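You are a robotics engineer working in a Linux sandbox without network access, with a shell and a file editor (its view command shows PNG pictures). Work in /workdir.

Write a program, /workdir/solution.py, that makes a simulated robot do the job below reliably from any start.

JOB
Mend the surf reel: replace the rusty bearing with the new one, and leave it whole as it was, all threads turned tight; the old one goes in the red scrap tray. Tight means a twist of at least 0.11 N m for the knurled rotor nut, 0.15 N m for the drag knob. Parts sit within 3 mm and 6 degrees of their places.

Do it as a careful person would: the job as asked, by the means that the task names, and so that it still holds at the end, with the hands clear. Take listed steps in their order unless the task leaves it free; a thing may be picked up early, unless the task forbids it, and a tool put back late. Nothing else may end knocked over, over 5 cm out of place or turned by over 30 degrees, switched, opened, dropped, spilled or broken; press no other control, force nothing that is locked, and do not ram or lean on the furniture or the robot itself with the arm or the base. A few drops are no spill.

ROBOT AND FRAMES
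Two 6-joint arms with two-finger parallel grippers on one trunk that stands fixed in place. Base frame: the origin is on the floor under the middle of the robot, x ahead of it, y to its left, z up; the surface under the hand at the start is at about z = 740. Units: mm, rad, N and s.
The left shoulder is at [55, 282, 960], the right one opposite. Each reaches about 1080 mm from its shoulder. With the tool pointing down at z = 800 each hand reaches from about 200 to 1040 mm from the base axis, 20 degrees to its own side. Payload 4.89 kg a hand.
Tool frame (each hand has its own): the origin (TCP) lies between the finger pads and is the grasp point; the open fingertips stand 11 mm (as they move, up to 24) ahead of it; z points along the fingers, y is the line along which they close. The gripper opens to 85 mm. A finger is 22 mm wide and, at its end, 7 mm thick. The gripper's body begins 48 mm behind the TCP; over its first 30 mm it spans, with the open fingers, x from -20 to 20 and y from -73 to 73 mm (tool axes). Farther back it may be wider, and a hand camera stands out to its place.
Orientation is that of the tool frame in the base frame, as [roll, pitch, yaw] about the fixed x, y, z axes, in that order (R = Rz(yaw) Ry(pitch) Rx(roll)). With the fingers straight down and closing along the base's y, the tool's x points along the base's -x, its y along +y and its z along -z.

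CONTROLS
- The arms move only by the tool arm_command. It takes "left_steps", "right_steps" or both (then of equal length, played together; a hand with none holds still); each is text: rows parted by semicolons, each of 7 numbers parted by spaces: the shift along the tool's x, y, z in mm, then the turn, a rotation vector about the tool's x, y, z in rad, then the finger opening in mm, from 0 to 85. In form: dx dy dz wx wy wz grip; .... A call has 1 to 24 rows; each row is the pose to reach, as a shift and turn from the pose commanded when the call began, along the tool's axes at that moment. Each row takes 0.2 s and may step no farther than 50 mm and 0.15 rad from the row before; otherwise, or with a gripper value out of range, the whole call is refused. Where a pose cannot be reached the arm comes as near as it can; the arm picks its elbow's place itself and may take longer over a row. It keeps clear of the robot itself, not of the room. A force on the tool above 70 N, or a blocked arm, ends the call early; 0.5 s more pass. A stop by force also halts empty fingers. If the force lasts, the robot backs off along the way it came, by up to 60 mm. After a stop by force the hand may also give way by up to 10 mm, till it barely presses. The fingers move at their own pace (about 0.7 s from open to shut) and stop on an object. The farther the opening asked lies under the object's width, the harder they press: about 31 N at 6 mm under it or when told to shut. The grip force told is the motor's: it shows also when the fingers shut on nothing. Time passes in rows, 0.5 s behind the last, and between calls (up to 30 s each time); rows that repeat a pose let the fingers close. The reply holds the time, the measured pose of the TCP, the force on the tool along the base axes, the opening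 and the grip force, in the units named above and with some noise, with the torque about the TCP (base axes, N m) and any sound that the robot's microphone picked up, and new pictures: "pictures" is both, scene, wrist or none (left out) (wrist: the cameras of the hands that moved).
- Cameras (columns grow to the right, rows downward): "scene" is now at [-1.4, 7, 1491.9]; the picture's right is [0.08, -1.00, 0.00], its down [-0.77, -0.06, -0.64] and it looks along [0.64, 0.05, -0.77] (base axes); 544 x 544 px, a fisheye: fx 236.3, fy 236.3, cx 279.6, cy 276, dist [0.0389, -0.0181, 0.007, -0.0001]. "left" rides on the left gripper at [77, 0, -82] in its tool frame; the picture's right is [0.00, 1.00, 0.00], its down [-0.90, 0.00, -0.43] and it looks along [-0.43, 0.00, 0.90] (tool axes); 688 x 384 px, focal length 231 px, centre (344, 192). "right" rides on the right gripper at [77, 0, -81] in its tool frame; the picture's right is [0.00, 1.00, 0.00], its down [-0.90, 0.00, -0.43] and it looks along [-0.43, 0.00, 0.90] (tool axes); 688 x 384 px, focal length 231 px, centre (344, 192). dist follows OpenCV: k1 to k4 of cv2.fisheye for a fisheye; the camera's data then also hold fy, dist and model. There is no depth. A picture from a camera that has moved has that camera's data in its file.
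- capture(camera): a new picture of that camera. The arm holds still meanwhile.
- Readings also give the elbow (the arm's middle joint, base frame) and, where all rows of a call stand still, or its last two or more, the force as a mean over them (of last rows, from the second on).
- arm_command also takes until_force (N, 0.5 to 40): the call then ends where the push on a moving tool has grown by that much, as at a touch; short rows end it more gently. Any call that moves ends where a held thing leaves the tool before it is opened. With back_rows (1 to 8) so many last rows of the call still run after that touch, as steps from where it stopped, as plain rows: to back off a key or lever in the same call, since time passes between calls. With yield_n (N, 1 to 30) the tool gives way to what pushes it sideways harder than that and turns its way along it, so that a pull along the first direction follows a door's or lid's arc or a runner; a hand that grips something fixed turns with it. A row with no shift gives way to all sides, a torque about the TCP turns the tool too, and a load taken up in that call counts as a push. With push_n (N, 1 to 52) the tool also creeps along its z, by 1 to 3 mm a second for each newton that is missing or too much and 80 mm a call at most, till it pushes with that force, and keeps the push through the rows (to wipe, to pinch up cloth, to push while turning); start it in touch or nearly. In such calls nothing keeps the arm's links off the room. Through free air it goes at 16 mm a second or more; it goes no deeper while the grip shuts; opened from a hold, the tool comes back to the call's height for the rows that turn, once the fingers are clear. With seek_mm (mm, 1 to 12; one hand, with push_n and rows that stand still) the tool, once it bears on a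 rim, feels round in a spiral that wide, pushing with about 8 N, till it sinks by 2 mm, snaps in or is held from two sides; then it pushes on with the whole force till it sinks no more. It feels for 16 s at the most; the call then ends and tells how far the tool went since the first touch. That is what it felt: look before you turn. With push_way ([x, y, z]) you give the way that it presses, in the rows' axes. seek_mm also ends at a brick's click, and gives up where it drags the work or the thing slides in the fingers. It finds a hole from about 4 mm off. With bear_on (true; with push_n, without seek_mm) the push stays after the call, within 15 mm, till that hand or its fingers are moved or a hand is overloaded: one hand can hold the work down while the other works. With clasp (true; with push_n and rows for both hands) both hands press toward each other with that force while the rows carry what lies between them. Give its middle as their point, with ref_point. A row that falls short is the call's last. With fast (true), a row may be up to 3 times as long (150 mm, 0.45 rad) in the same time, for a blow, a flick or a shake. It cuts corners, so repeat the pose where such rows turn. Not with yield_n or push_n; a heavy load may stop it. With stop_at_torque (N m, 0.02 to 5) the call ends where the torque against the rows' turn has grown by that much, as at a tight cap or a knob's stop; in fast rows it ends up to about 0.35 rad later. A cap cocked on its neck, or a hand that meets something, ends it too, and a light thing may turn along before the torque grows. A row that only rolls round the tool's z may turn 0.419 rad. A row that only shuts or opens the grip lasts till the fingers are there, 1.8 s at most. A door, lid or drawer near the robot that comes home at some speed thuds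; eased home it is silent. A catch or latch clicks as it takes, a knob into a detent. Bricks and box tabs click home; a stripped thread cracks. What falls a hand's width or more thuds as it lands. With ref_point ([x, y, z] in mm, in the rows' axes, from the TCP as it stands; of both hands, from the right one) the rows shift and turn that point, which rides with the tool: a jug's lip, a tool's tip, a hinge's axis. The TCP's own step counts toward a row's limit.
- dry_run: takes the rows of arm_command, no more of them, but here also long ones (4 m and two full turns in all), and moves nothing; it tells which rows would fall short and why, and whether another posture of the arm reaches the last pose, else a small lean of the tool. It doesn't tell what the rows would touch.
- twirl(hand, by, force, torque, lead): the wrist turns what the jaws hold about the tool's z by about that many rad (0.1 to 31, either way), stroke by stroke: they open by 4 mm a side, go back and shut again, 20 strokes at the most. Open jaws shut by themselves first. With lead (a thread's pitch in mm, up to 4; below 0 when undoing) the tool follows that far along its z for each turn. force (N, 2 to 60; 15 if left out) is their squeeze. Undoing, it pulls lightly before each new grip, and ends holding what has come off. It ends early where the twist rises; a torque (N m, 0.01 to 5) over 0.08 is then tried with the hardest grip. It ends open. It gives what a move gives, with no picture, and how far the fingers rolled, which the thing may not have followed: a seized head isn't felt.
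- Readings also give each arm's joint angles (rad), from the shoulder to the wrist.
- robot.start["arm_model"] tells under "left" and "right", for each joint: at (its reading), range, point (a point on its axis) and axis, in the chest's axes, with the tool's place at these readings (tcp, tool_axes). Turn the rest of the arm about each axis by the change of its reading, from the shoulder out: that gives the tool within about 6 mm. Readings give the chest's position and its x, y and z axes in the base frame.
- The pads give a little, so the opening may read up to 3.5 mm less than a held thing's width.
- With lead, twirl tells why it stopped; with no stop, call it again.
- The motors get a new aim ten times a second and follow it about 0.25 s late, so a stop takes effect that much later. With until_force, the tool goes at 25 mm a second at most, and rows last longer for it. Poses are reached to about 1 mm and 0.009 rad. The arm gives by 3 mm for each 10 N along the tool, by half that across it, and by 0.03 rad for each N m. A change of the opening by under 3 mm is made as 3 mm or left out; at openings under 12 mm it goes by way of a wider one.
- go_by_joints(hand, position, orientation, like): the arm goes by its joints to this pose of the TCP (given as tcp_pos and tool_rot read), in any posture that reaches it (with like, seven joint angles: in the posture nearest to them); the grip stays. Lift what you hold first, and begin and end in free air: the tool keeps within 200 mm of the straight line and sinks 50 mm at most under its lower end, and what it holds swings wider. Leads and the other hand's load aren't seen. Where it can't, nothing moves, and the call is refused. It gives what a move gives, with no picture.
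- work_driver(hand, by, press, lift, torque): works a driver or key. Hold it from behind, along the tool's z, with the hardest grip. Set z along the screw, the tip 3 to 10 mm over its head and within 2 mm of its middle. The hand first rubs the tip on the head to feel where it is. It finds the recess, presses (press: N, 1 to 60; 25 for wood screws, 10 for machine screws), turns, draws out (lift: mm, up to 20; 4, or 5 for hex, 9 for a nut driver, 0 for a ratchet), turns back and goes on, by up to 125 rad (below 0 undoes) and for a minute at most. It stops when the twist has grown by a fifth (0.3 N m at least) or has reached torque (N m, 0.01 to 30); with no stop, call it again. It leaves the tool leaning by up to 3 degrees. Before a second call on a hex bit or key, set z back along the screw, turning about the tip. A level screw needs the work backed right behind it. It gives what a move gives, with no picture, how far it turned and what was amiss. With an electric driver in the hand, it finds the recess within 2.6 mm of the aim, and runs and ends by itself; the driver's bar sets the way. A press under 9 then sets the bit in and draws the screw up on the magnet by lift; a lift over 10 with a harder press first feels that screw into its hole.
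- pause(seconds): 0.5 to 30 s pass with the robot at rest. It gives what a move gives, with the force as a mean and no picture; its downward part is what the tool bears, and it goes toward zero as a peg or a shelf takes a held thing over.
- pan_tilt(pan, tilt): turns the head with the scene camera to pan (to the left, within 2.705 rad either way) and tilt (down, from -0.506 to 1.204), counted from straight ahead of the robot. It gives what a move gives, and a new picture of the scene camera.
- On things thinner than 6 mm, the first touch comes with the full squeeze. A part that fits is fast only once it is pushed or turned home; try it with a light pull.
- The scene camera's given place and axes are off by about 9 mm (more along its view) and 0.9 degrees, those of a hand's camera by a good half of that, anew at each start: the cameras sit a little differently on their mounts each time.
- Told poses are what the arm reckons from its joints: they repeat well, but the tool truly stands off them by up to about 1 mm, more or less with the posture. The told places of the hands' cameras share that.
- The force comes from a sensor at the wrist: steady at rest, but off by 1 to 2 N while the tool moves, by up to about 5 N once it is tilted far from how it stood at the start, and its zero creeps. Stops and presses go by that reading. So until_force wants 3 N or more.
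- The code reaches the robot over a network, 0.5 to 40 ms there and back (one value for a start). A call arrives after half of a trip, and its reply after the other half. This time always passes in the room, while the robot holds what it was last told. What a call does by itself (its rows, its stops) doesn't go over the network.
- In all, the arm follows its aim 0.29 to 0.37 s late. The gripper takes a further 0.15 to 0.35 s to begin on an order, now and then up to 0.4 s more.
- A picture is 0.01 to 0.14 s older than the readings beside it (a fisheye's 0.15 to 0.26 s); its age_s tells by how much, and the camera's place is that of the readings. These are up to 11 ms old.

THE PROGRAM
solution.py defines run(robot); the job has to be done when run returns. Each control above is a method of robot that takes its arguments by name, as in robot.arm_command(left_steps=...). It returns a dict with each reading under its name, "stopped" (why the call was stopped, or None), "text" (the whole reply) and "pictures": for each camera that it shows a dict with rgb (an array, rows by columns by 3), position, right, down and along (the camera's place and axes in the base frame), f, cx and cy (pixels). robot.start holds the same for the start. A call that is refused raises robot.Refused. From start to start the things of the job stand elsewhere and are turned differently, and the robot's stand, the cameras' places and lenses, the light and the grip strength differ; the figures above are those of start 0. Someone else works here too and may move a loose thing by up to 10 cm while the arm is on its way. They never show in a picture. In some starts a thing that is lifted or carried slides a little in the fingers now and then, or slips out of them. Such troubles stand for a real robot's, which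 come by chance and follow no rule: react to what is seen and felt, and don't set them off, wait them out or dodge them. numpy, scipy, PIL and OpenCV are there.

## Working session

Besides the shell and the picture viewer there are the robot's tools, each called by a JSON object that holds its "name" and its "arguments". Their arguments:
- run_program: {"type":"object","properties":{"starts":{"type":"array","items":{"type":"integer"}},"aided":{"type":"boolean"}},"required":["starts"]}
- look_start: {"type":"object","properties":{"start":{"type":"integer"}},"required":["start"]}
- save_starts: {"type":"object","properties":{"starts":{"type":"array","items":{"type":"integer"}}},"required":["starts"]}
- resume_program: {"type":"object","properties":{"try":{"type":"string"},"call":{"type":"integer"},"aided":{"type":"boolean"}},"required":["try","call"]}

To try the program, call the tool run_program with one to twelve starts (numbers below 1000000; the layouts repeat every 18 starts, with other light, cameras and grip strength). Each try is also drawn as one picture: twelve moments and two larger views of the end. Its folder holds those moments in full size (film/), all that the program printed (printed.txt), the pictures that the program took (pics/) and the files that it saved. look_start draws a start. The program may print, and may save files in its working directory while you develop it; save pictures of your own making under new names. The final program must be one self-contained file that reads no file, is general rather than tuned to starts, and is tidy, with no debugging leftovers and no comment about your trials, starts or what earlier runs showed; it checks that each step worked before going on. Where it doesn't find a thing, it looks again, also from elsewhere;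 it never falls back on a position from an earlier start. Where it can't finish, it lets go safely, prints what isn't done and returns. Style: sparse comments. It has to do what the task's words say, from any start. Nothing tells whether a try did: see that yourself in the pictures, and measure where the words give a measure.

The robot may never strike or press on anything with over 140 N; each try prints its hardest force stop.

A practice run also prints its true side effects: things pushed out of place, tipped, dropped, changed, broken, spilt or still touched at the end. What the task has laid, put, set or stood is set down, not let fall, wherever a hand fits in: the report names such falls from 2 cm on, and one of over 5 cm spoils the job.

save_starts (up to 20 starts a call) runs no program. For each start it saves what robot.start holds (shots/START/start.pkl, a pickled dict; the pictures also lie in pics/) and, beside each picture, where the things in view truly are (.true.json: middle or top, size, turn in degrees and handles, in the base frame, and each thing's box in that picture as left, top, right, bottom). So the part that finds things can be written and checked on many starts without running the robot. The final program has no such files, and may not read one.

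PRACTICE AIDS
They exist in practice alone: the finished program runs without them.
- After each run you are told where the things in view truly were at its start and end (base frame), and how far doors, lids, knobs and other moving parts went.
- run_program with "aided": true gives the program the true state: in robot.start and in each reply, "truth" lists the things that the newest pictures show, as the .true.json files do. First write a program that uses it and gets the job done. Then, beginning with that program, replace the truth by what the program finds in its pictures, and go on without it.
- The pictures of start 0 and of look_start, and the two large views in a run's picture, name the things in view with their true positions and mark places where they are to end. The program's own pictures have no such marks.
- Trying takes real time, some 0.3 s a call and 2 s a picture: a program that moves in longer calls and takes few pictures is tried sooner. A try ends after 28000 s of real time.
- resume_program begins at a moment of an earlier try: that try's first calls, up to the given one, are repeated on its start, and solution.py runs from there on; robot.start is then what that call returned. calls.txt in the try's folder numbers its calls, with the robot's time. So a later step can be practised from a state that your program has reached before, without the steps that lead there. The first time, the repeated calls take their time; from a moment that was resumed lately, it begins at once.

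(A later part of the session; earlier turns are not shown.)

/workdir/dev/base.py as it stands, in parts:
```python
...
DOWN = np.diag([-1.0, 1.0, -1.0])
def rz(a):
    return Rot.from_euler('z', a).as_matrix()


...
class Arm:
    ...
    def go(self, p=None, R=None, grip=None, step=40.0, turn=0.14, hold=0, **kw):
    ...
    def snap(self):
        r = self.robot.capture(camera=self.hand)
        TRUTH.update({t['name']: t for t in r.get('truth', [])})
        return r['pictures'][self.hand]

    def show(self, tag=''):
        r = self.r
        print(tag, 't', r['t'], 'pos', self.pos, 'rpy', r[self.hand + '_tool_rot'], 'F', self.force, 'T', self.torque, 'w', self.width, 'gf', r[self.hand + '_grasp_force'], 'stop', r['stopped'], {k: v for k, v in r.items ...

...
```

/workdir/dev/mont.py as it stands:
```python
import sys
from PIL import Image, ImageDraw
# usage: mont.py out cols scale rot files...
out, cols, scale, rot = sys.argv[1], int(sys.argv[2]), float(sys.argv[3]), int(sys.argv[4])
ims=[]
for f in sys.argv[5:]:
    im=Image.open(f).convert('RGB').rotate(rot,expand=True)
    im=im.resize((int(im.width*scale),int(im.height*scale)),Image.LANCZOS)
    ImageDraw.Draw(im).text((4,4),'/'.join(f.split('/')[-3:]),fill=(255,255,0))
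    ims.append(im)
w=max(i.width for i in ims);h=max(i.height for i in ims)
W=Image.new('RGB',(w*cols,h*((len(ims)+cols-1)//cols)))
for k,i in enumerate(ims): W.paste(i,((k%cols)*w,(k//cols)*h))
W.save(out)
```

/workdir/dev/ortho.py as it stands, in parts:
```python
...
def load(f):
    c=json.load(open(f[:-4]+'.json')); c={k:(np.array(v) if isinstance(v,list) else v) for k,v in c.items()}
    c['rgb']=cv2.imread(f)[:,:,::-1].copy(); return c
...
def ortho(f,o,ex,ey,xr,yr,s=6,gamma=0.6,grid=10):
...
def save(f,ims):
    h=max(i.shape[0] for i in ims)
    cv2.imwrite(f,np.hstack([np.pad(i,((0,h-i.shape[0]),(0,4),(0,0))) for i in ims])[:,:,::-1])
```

View /tmp/a.png

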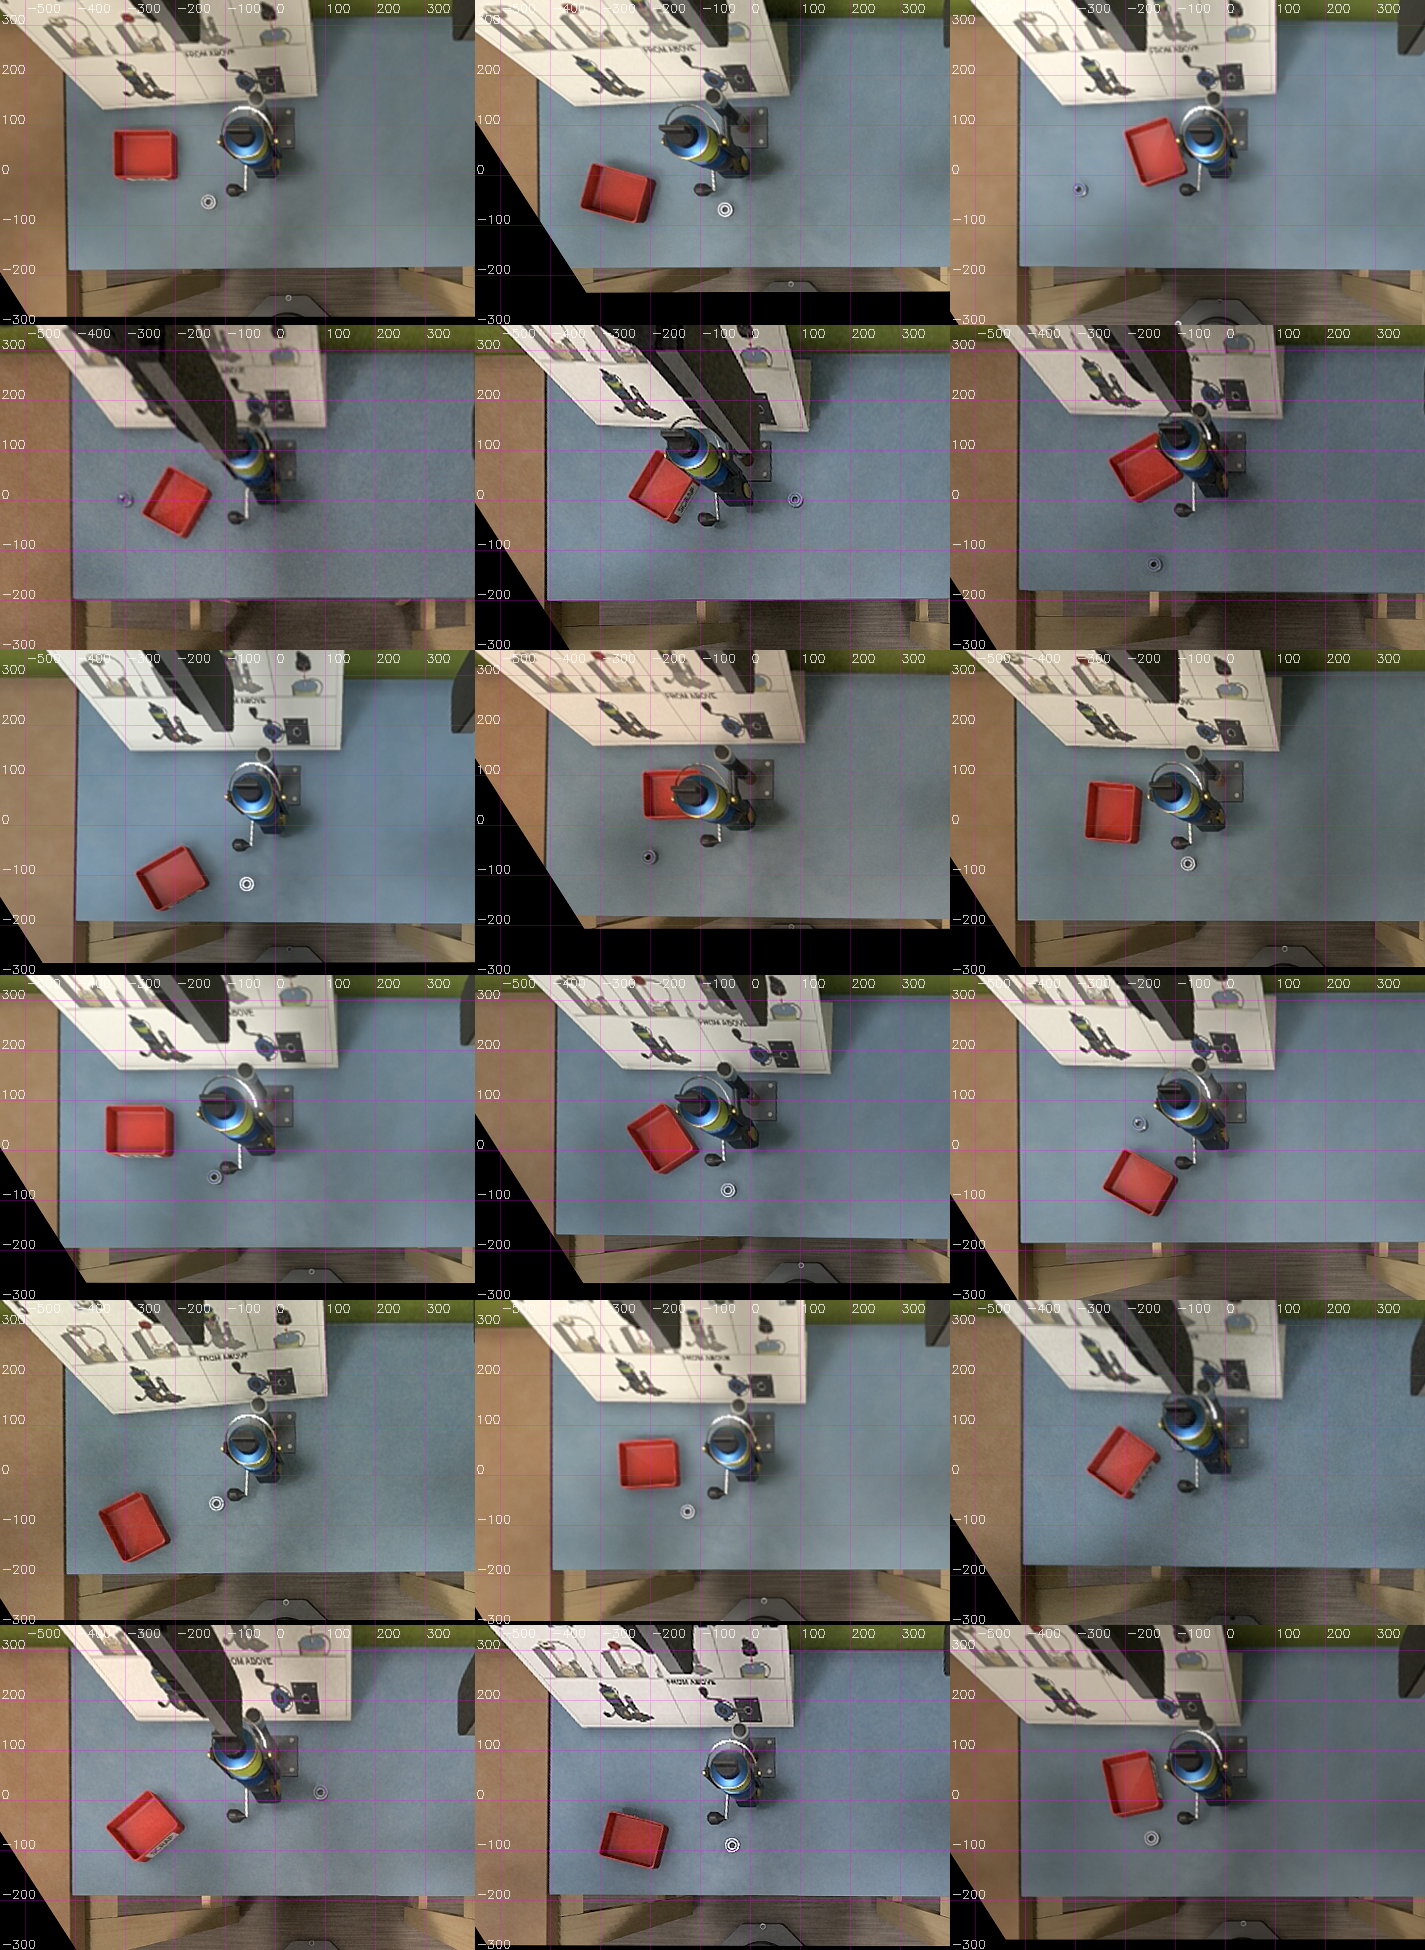

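```bash
cd /workdir; for s in 3 11 6; do echo == $s; cut -c1-170 runs/014_start$s/printed.txt | head -40; done; ls runs/014_start3 runs/014_start3/film; python - <<'E'
import pickle
d=pickle.load(open('shots/0/start.pkl','rb'))
print(d['arm_model']['right'])
E
```

```text
== 3
above 28.7 [   0.7    7.1 -115.4] -127.0 0 w 60.4 tray [0. 0. 0.]  []
near 30.5 [  0.5   6.9 -40.5] -127.0 0 w 45.2 tray [0. 0. 0.]  []
at 31.9 [  0.4   6.9 -21.4] -127.0 0 w 45.2 tray [0. 0. 0.]  []
grip 33.4 [ -0.6  -0.1 -20.6] -130.0 0 w 27.6 tray [0. 0. 0.]  []
carry 34.5 [  0.1  -0.3 -21. ] -130.0 1 w 27.6 tray [0. 0. 0.]  []
carry 36.2 [  0.1   0.4 -20.5] -130.0 1 w 27.6 tray [0. 0. 0.]  []
carry 38.7 [  0.3   0.1 -20.9] -130.0 1 w 27.6 tray [0. 0. 0.]  []
carry 40.6 [  0.2   0.1 -20.5] -130.0 1 w 27.6 tray [0. 0. 0.]  []
carry 42.3 [ -0.1   0.  -20.2] -130.0 1 w 27.6 tray [0. 0. 0.]  []
down 44.7 [  0.1  -0.1 -20.5] -130.0 0 w 27.6 tray [0. 0. 0.] stopped in row 5 (right hand): the force on the tool changed by as much as was asked; the commanded pose now
above 51.4 [   0.6   -0.2 -116.1] -131.0 0 w 60.4 tray [0. 0. 0.]  []
near 53.2 [  0.1   0.  -41.1] -131.0 0 w 45.6 tray [0. 0. 0.]  []
at 54.6 [  0.   0. -22.] -131.0 0 w 45.6 tray [0. 0. 0.]  []
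grip 56.1 [  0.1  -0.1 -20.2] -131.0 0 w 27.6 tray [0. 0. 0.]  []
carry 57.2 [ -0.6   0.  -20.4] -131.0 0 w 27.6 tray [0. 0. 0.]  []
carry 58.3 [  -4.6    1.9 -147. ] -133.0 0 w 17.6 tray [0. 0. 0.] stopped in row 3 (right hand): the held thing left the tool; the commanded pose is now the measured one 
 axes: [[1.0, 0.0, -0.0001], [0.0, 1.0, 0.0], [0.0001, 0.0, 1.0]]
head pan, tilt: [0.086, 0.778]
stopped in row 3 (right hand): the held thing left the tool; the commanded pose is now the measured one
above 64.5 [   0.2    0.3 -116.2] -133.0 0 w 60.4 tray [0. 0. 0.]  []
near 65.7 [  0.2   0.4 -41.1] -133.0 0 w 45.6 tray [0. 0. 0.]  []
at 67.1 [  0.3   0.6 -21.9] -133.0 0 w 45.6 tray [0. 0. 0.]  []
grip 68.8 [  0.3   0.6 -20.9] -134.0 0 w 27.2 tray [0. 0. 0.]  []
carry 69.9 [  0.    0.6 -21. ] -134.0 0 w 27.2 tray [0. 0. 0.]  []
carry 71.6 [  0.6  -0.1 -21. ] -134.0 0 w 27.2 tray [0. 0. 0.]  []
carry 73.5 [ -0.1  -0.3 -20.9] -134.0 0 w 27.2 tray [0. 0. 0.]  []
carry 75.4 [  0.3  -0.3 -21.6] -134.0 0 w 27.2 tray [0. 0. 0.]  []
carry 77.1 [  0.2  -0.1 -21. ] -134.0 0 w 27.2 tray [0. 0. 0.]  []
down 79.6 [  0.1   0.8 -20.8] -134.0 0 w 27.2 tray [0. 0. 0.] stopped in row 5 (right hand): the force on the tool changed by as much as was asked; the commanded pose now
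== 11
above 28.0 [   0.3    1.  -115. ] 158.0 0 w 60.4 tray [0. 0. 0.]  []
near 29.1 [  0.2   0.6 -40. ] 158.0 0 w 45.1 tray [0. 0. 0.]  []
at 30.5 [ -0.1   0.8 -20.6] 158.0 0 w 45.1 tray [0. 0. 0.]  []
grip 31.9 [  0.8  -0.2 -19.7] 158.0 0 w 27.6 tray [0. 0. 0.]  []
carry 33.0 [  0.5  -0.2 -20.1] 158.0 0 w 27.6 tray [0. 0. 0.]  []
carry 34.6 [  0.   -0.3 -20.4] 158.0 0 w 27.6 tray [0. 0. 0.]  []
carry 36.5 [  0.5  -0.3 -20. ] 158.0 0 w 27.6 tray [0. 0. 0.]  []
carry 38.3 [  0.3  -0.1 -19.9] 158.0 0 w 27.6 tray [0. 0. 0.]  []
carry 40.0 [  0.8   0.  -20.8] 158.0 0 w 27.6 tray [0. 0. 0.]  []
down 42.5 [  0.9  -0.2 -19.6] 158.0 0 w 27.6 tray [0. 0. 0.] stopped in row 6 (right hand): the force on the tool changed by as much as was asked; the commanded pose now 
above 49.1 [   0.3    0.  -116.1] 158.0 0 w 60.4 tray [0. 0. 0.]  []
near 50.2 [  0.1   0.6 -41. ] 158.0 0 w 45.6 tray [0. 0. 0.]  []
at 51.6 [  0.3   0.9 -21.2] 158.0 0 w 45.6 tray [0. 0. 0.]  []
grip 53.3 [  0.3  -0.1 -20.3] 159.0 0 w 27.6 tray [0. 0. 0.]  []
carry 54.3 [ -0.6   0.6 -20.9] 159.0 0 w 27.6 tray [0. 0. 0.]  []
carry 56.0 [ -0.4   0.3 -20.5] 159.0 0 w 27.6 tray [0. 0. 0.]  []
carry 58.0 [ -0.2   0.  -20.8] 159.0 0 w 27.6 tray [0. 0. 0.]  []
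carry 59.8 [ -0.3   0.6 -20.6] 159.0 0 w 27.6 tray [0. 0. 0.]  []
carry 61.5 [ -0.6   0.3 -21. ] 159.0 0 w 27.6 tray [0. 0. 0.]  []
down 63.9 [  0.2   0.2 -20.2] 159.0 0 w 27.6 tray [0. 0. 0.] stopped in row 5 (right hand): the force on the tool changed by as much as was asked; the commanded pose now 
above 70.5 [   0.2    0.3 -116.3] 159.0 0 w 60.4 tray [0. 0. 0.]  []
near 71.6 [ -0.4   0.3 -41.6] 159.0 0 w 45.6 tray [0. 0. 0.]  []
at 73.0 [  0.    0.1 -21.3] 159.0 0 w 45.6 tray [0. 0. 0.]  []
grip 74.5 [  0.1   0.1 -20.4] 159.0 0 w 27.6 tray [0. 0. 0.]  []
carry 75.6 [ -0.2   0.4 -21.2] 159.0 0 w 27.6 tray [0. 0. 0.]  []
carry 76.9 [  -0.9    3.2 -216.4] 165.0 0 w 18.4 tray [0. 0. 0.] stopped in row 5 (right hand): the held thing left the tool; the commanded pose is now the measured one [
0.0001], [0.0, 1.0, 0.0001], [0.0001, -0.0001, 1.0]]
head pan, tilt: [-0.195, 0.759]
heard: thud
stopped in row 5 (right hand): the held thing left the tool; the commanded pose is now the measured one
== 6
above 27.3 [   0.     0.  -115.7] -110.0 0 w 60.5 tray [0. 0. 0.]  []
near 29.1 [  0.4  -0.1 -40.4] -110.0 0 w 45.3 tray [0. 0. 0.]  []
at 30.6 [  0.    0.  -21.3] -110.0 0 w 45.3 tray [0. 0. 0.]  []
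grip 32.1 [  0.    0.  -20.3] -109.0 0 w 27.6 tray [0. 0. 0.]  []
carry 33.2 [ -0.3  -0.2 -20.1] -109.0 0 w 27.6 tray [0. 0. 0.]  []
carry 34.9 [  0.3   0.  -20.8] -109.0 0 w 27.6 tray [0. 0. 0.]  []
carry 36.6 [  0.2   0.1 -21.2] -109.0 0 w 27.6 tray [0. 0. 0.]  []
carry 38.5 [ -0.2   0.3 -20.4] -109.0 0 w 27.6 tray [0. 0. 0.]  []
carry 40.1 [ -0.1   0.  -20.7] -109.0 0 w 27.6 tray [0. 0. 0.]  []
down 42.8 [  0.3   0.1 -20.1] -109.0 0 w 27.6 tray [0. 0. 0.] stopped in row 6 (right hand): the force on the tool changed by as much as was asked; the commanded pose now
above 49.6 [   0.2   -0.2 -115.8] -109.0 0 w 60.5 tray [0. 0. 0.]  []
near 50.8 [ -0.7  -0.3 -41.2] -109.0 0 w 45.3 tray [0. 0. 0.]  []
at 52.2 [ -0.3  -0.1 -21.7] -109.0 0 w 45.3 tray [0. 0. 0.]  []
grip 54.6 [ -0.3  -0.1 -20.7] -109.0 0 w 27.1 tray [0. 0. 0.]  []
carry 55.7 [ -1.3  -0.2 -20.9] -109.0 0 w 27.1 tray [0. 0. 0.]  []
carry 57.4 [ -1.3   0.1 -21. ] -109.0 0 w 27.1 tray [0. 0. 0.]  []
carry 59.3 [ -1.2  -0.2 -19.1] -107.0 0 w 27.1 tray [0. 0. 0.]  []
carry 61.2 [ -0.4  -0.3 -19.2] -107.0 0 w 27.1 tray [0. 0. 0.]  []
carry 62.9 [ -0.3  -0.3 -16.6] -106.0 0 w 26.9 tray [0. 0. 0.]  []
down 65.7 [ -1.   -0.2 -16.5] -106.0 0 w 26.9 tray [0. 0. 0.] stopped in row 6 (right hand): the force on the tool changed by as much as was asked; the commanded pose now
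above 72.3 [ 5.000e-01 -1.000e-01 -1.164e+02] -106.0 0 w 60.0 tray [0. 0. 0.]  []
near 73.5 [  0.3   0.  -41.6] -106.0 0 w 44.9 tray [0. 0. 0.]  []
at 74.9 [  0.2   0.2 -21.7] -106.0 0 w 44.9 tray [0. 0. 0.]  []
grip 76.6 [  0.2   0.2 -20.6] -106.0 0 w 27.1 tray [0. 0. 0.]  []
carry 77.8 [  1.    0.  -21.8] -106.0 0 w 27.1 tray [0. 0. 0.]  []
carry 79.4 [  1.1   0.2 -21.3] -106.0 0 w 27.1 tray [0. 0. 0.]  []
carry 81.3 [  0.8  -0.6 -21.3] -106.0 0 w 27.1 tray [0. 0. 0.]  []
carry 83.2 [  0.8  -0.7 -20.9] -106.0 0 w 27.1 tray [0. 0. 0.]  []
carry 84.9 [  0.5   0.2 -21.4] -106.0 0 w 27.1 tray [0. 0. 0.]  []
down 87.5 [  0.1   0.3 -20.6] -106.0 0 w 27.1 tray [0. 0. 0.] stopped in row 6 (right hand): the force on the tool changed by as much as was asked; the commanded pose now
runs/014_start3:
calls.txt
film
film.png
log.json
pics
printed.txt
solution.py

runs/014_start3/film:
00_0s.png
01_7s.png
02_18s.png
03_25s.png
04_30s.png
05_42s.png
06_48s.png
07_58s.png
08_65s.png
09_70s.png
10_81s.png
11_83s.png
{'at': [0.14294, -0.02374, 0.0, 1.51023, 1.4865, 1.56957, 0.14277], 'range': [[-2.96706, 2.96706], [-1.65806, 1.95477], [0.0, 0.0], [0.03491, 2.86234], [-1.15192, 4.76475], [-2.96706, 2.96706], [-3.05433, 3.05433]], 'point': [[60.0, -420.0, 0.0], [40.3, -283.4, 0.0], [40.3, -283.4, 0.0], [49.0, -414.5, 424.9], [435.6, -358.8, 457.9], [417.5, -233.1, 457.9], [516.5, -218.8, 357.9]], 'axis': [[0.0, 0.0, 1.0], [-0.1425, 0.9898, 0.0], [0.0, 0.0, 0.0], [-0.1425, 0.9898, 0.0], [0.1425, -0.9898, 0.0], [-0.9898, -0.1425, 0.0], [-0.0002, 0.0012, -1.0]], 'slides': [False, False, False, False, False, False, False], 'tcp': [516.5, -218.6, 215.8], 'tool_axes': [[-1.0, -0.0002, 0.0002], [-0.0002, 1.0, 0.0012], [-0.0002, 0.0012, -1.0]]}
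```

```bash
cd /workdir; ls runs/00[4-8]_start0/pics/*left.png; cat runs/009_start0/pics/176_left.json; python dev/mont.py /tmp/a.png 2 1.2 0 runs/009_start0/pics/157_left.png runs/009_start0/pics/176_left.png runs/014_start3/film/04_30s.png runs/014_start4/film/04*.png
```

```text
runs/004_start0/pics/000_left.png
runs/004_start0/pics/005_left.png
runs/004_start0/pics/007_left.png
runs/004_start0/pics/009_left.png
runs/004_start0/pics/011_left.png
runs/004_start0/pics/014_left.png
runs/004_start0/pics/016_left.png
runs/004_start0/pics/018_left.png
runs/004_start0/pics/021_left.png
runs/005_start0/pics/000_left.png
runs/005_start0/pics/006_left.png
runs/005_start0/pics/009_left.png
runs/005_start0/pics/016_left.png
runs/005_start0/pics/020_left.png
runs/005_start0/pics/024_left.png
runs/006_start0/pics/027_left.png
runs/006_start0/pics/030_left.png
runs/006_start0/pics/033_left.png
runs/006_start0/pics/036_left.png
runs/006_start0/pics/038_left.png
runs/007_start0/pics/042_left.png
runs/007_start0/pics/057_left.png
runs/007_start0/pics/061_left.png
runs/007_start0/pics/066_left.png
runs/008_start0/pics/000_left.png
runs/008_start0/pics/064_left.png
runs/008_start0/pics/073_left.png
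runs/008_start0/pics/076_left.png
runs/008_start0/pics/091_left.png
runs/008_start0/pics/095_left.png
runs/008_start0/pics/110_left.png
{"position": [375.7, 17.4, 903.4], "right": [0.4745, 0.8803, 0.0011], "down": [0.2943, -0.1597, 0.9422], "along": [0.8296, -0.4468, -0.3349], "f": 231.1, "cx": 344.0, "cy": 192.0, "age_s": 0.034}
```

View /tmp/a.png

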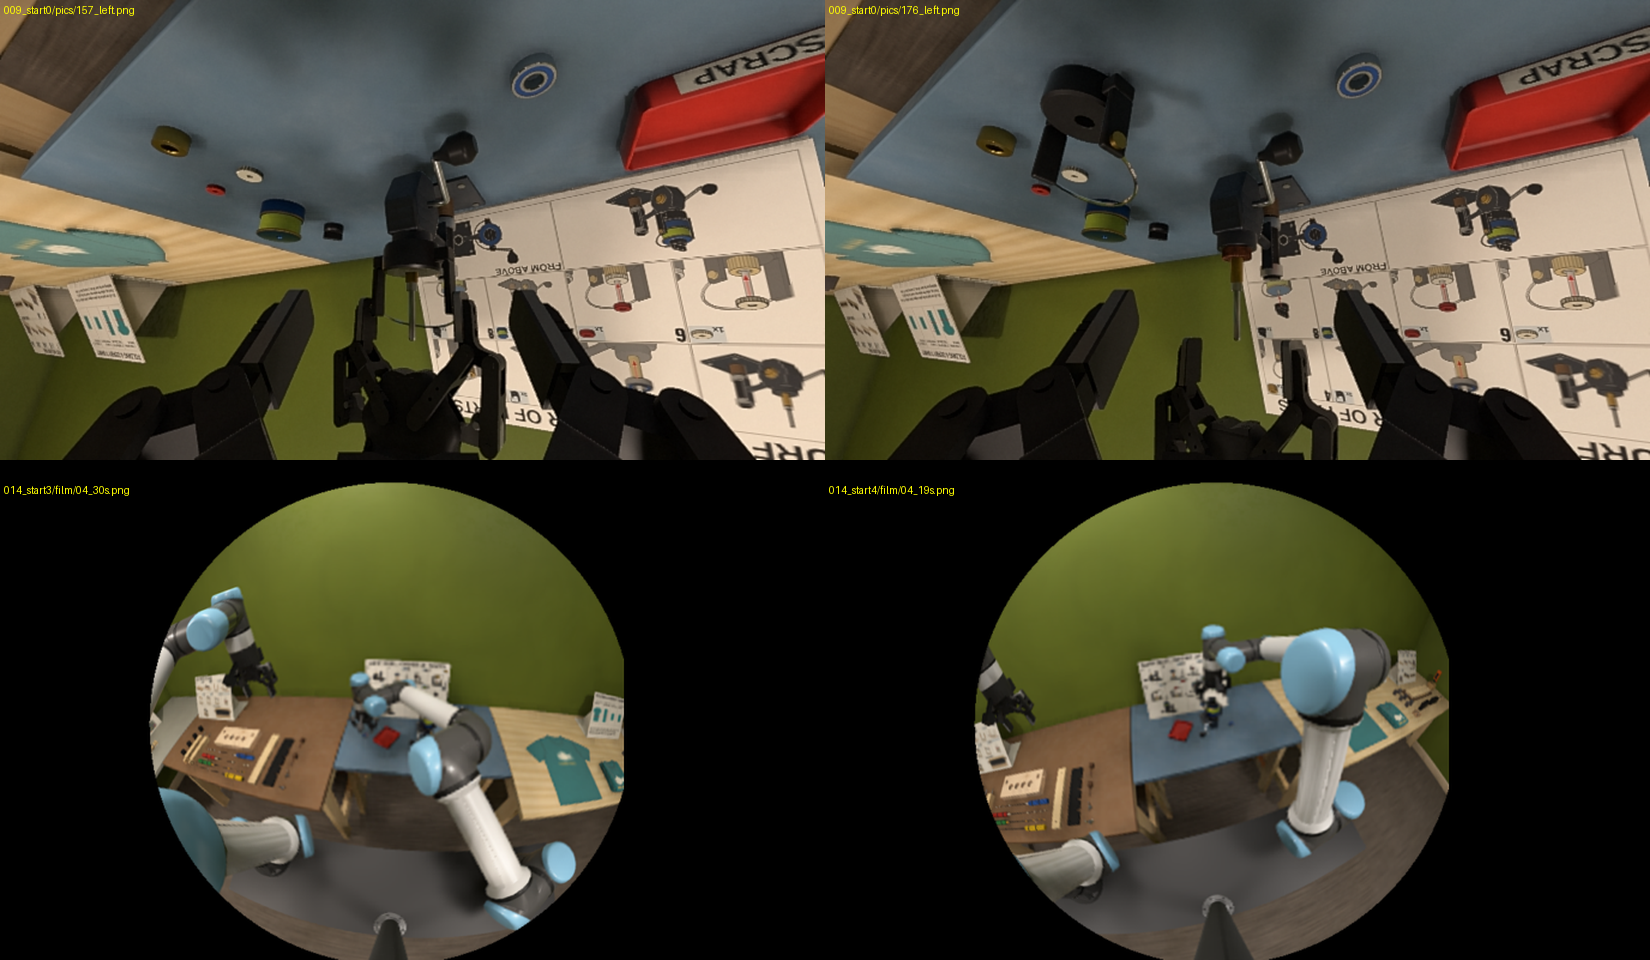

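```bash
cd /workdir; cat dev/base.py > solution.py; cat >> solution.py <<'E'

def run(robot):
    L, A = Arm(robot, 'left'), Arm(robot, 'right')
    A.R = DOWN.copy()
    A.go([520, -120, 1000], DOWN, grip=45, hold=1)
    RL = np.array([[0,0,1],[-1,0,0],[0,-1,0]], float).T
    L.go([520, 265, 1140]); L.go([520, 150, 1140], RL, hold=1); L.show()
    L.snap()
    A.go(R=rz(1.571) @ DOWN, hold=1); A.show(); L.snap()
    A.go(grip=85, hold=1); L.snap()
    A.go(R=rz(-1.571) @ DOWN, grip=15, hold=1); L.snap()
    A.go([400, -400, 1100], DOWN)
    L.go([592, 150, 900], hold=1); L.show(); L.snap()
E
```

```text
(no output)
```

{"name": "run_program", "arguments": {"starts": [0], "aided": true}}

```text
start 0: the program ran to its end; ended at 20 s after 14 calls; force stops 0; side effects: none; picture: runs/015_start0/film.png
truly, at the start (base frame, mm): new bearing middle [533.0, 24.0, 744.0], turned 53.0 degrees; rotor middle [600.0, -100.0, 866.0], turned -90.0 degrees; reel spool middle [592.0, -100.0, 879.0], turned -90.0 degrees; drag knob middle [592.0, -100.0, 913.0], turned -90.0 degrees; red scrap tray top [622.0, 140.0, 744.0], turned -90.0 degrees; scrap tray middle [622.0, 140.0, 752.0], turned -90.0 degrees; leaflet middle [800.0, 24.0, 883.0], turned -87.0 degrees
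truly, at the end (base frame, mm): new bearing middle [533.0, 24.0, 744.0], turned 53.0 degrees; rotor middle [600.0, -100.0, 866.0], turned -90.0 degrees; reel spool middle [592.0, -100.0, 879.0], turned -90.0 degrees; drag knob middle [592.0, -100.0, 913.0], turned -90.0 degrees; red scrap tray top [622.0, 140.0, 744.0], turned -90.0 degrees; scrap tray middle [622.0, 140.0, 752.0], turned -90.0 degrees; leaflet middle [800.0, 24.0, 883.0], turned -87.0 degrees; locking peg middle [505.0, 508.0, 750.0], turned 0.0 degrees; locking peg middle [405.0, 508.0, 750.0], turned 0.0 degrees
 t 7.2 pos [ 519.7  150.1 1139.9] rpy [-0.789, -1.567, 2.365] F [-1.3  0.9  0.9] T [0.15 0.01 0.23] w 85.2 gf 0.1 stop None {}
 t 10.5 pos [ 519.4 -119.5  999.7] rpy [3.138, 0.002, -1.569] F [0.  0.2 0.2] T [-0.04  0.    0.01] w 45.3 gf 0.2 stop None {}
 t 19.6 pos [592.5 150.6 899.5] rpy [-1.337, -1.569, 2.908] F [-1.3  1.6  0.9] T [0.16 0.   0.26] w 85.2 gf 0.1 stop None {}
```

```bash
cd /workdir; ls runs/015_start0/pics/*left.png; cat > /tmp/o.py <<'E'
import sys,glob; sys.path.insert(0,'dev')
from ortho import *
fs=sorted(glob.glob('runs/015_start0/pics/*left.png'))[1:]
ims=[ortho(f,[520,-120,1000],[1,0,0],[0,0,1],(-130,130),(-40,240),s=1.8,gamma=0.45,grid=20) for f in fs[:4]]
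save('/tmp/a.png',ims)
save('/tmp/b.png',[ortho(fs[4],[592,-40,740],[1,0,0],[0,0,1],(-130,150),(-10,220),s=4,gamma=0.55,grid=20)])
E
python /tmp/o.py
```

```text
runs/015_start0/pics/000_left.png
runs/015_start0/pics/005_left.png
runs/015_start0/pics/007_left.png
runs/015_start0/pics/009_left.png
runs/015_start0/pics/013_left.png
runs/015_start0/pics/016_left.png
```

View /tmp/a.png

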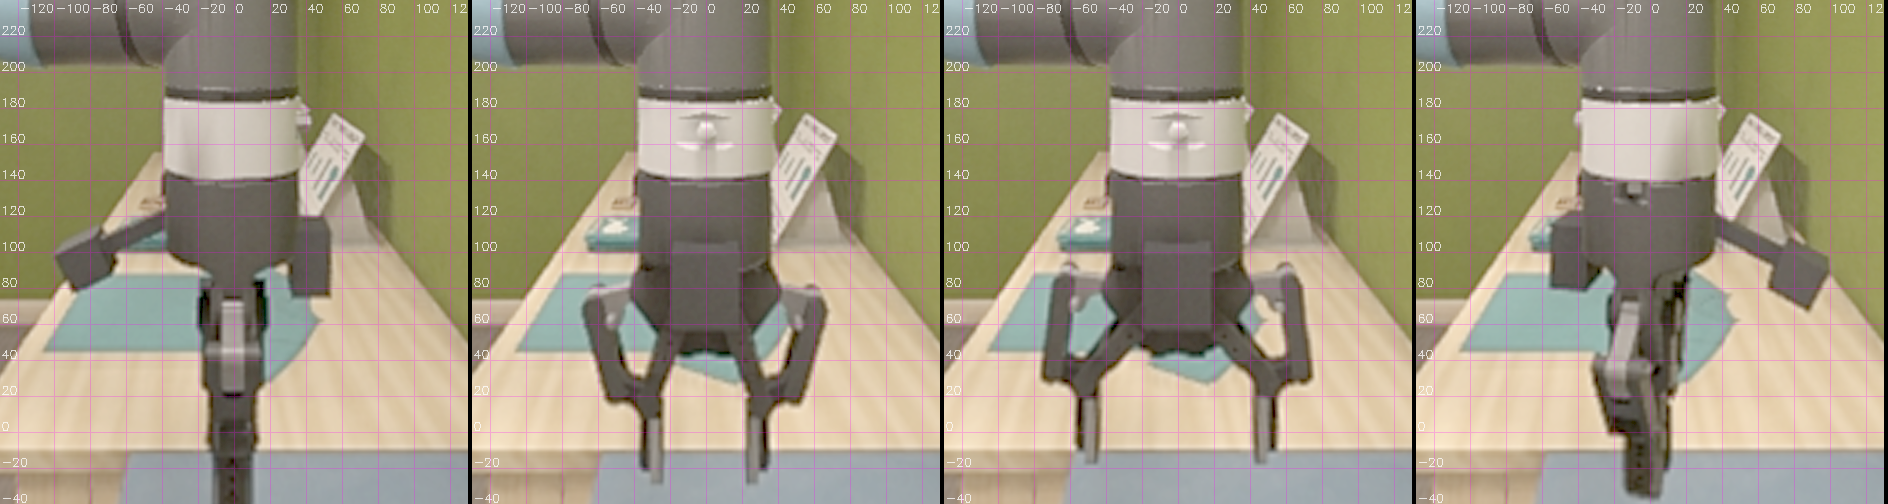

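View /tmp/b.png

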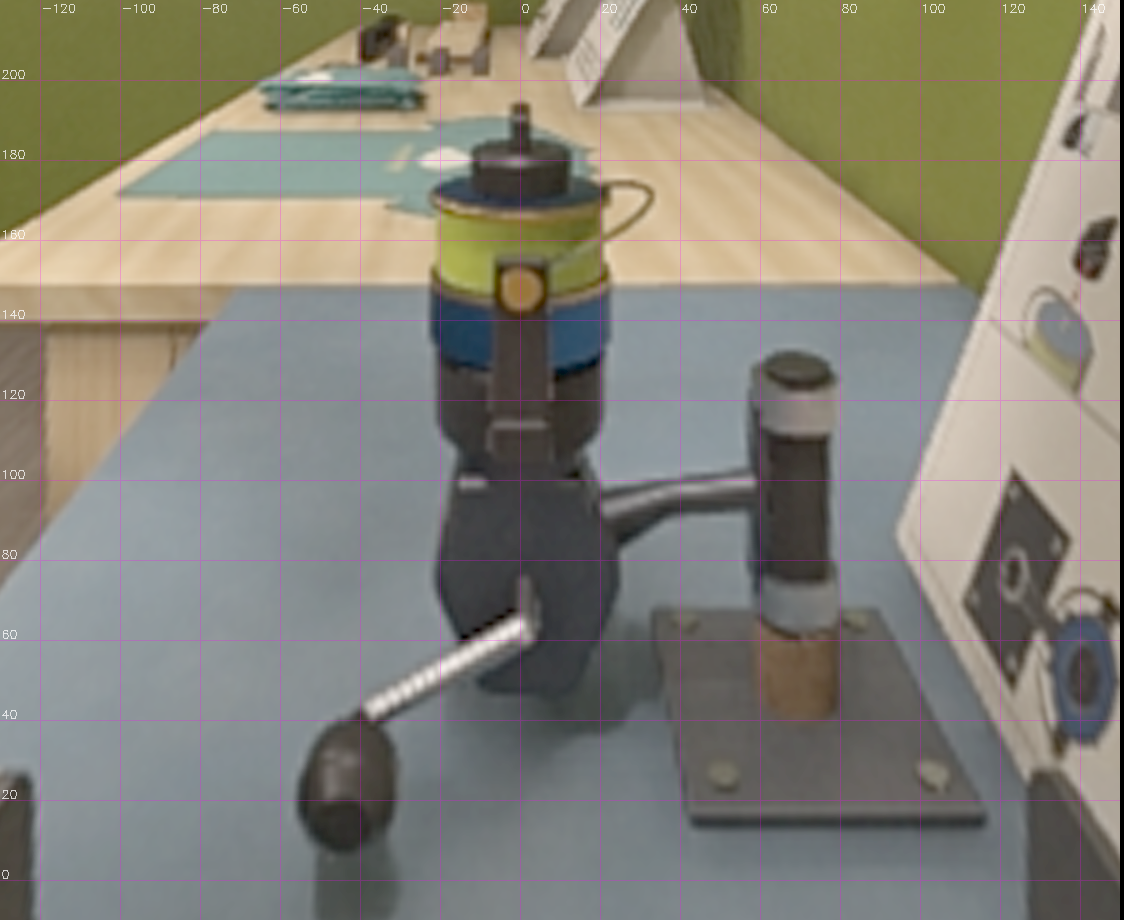

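```bash
cd /workdir; cat > /tmp/o.py <<'E'
import sys,glob; sys.path.insert(0,'dev')
from ortho import *
fs=['runs/014_start1/pics/%03d_right.png'%i for i in (10,15,18)]
ims=[ortho(f,[592,-100,z],[0,-1,0],[1,0,0],(-110,60),(-90,150),s=3,gamma=0.5,grid=20) for f,z in zip(fs,(765,765,765))]
ims.append(ortho('runs/015_start0/pics/016_left.png',[592,-100,740],[1,0,0],[0,0,1],(-70,130),(-30,210),s=3,gamma=0.55,grid=20))
save('/tmp/a.png',ims)
E
python /tmp/o.py
```

```text
(no output)
```

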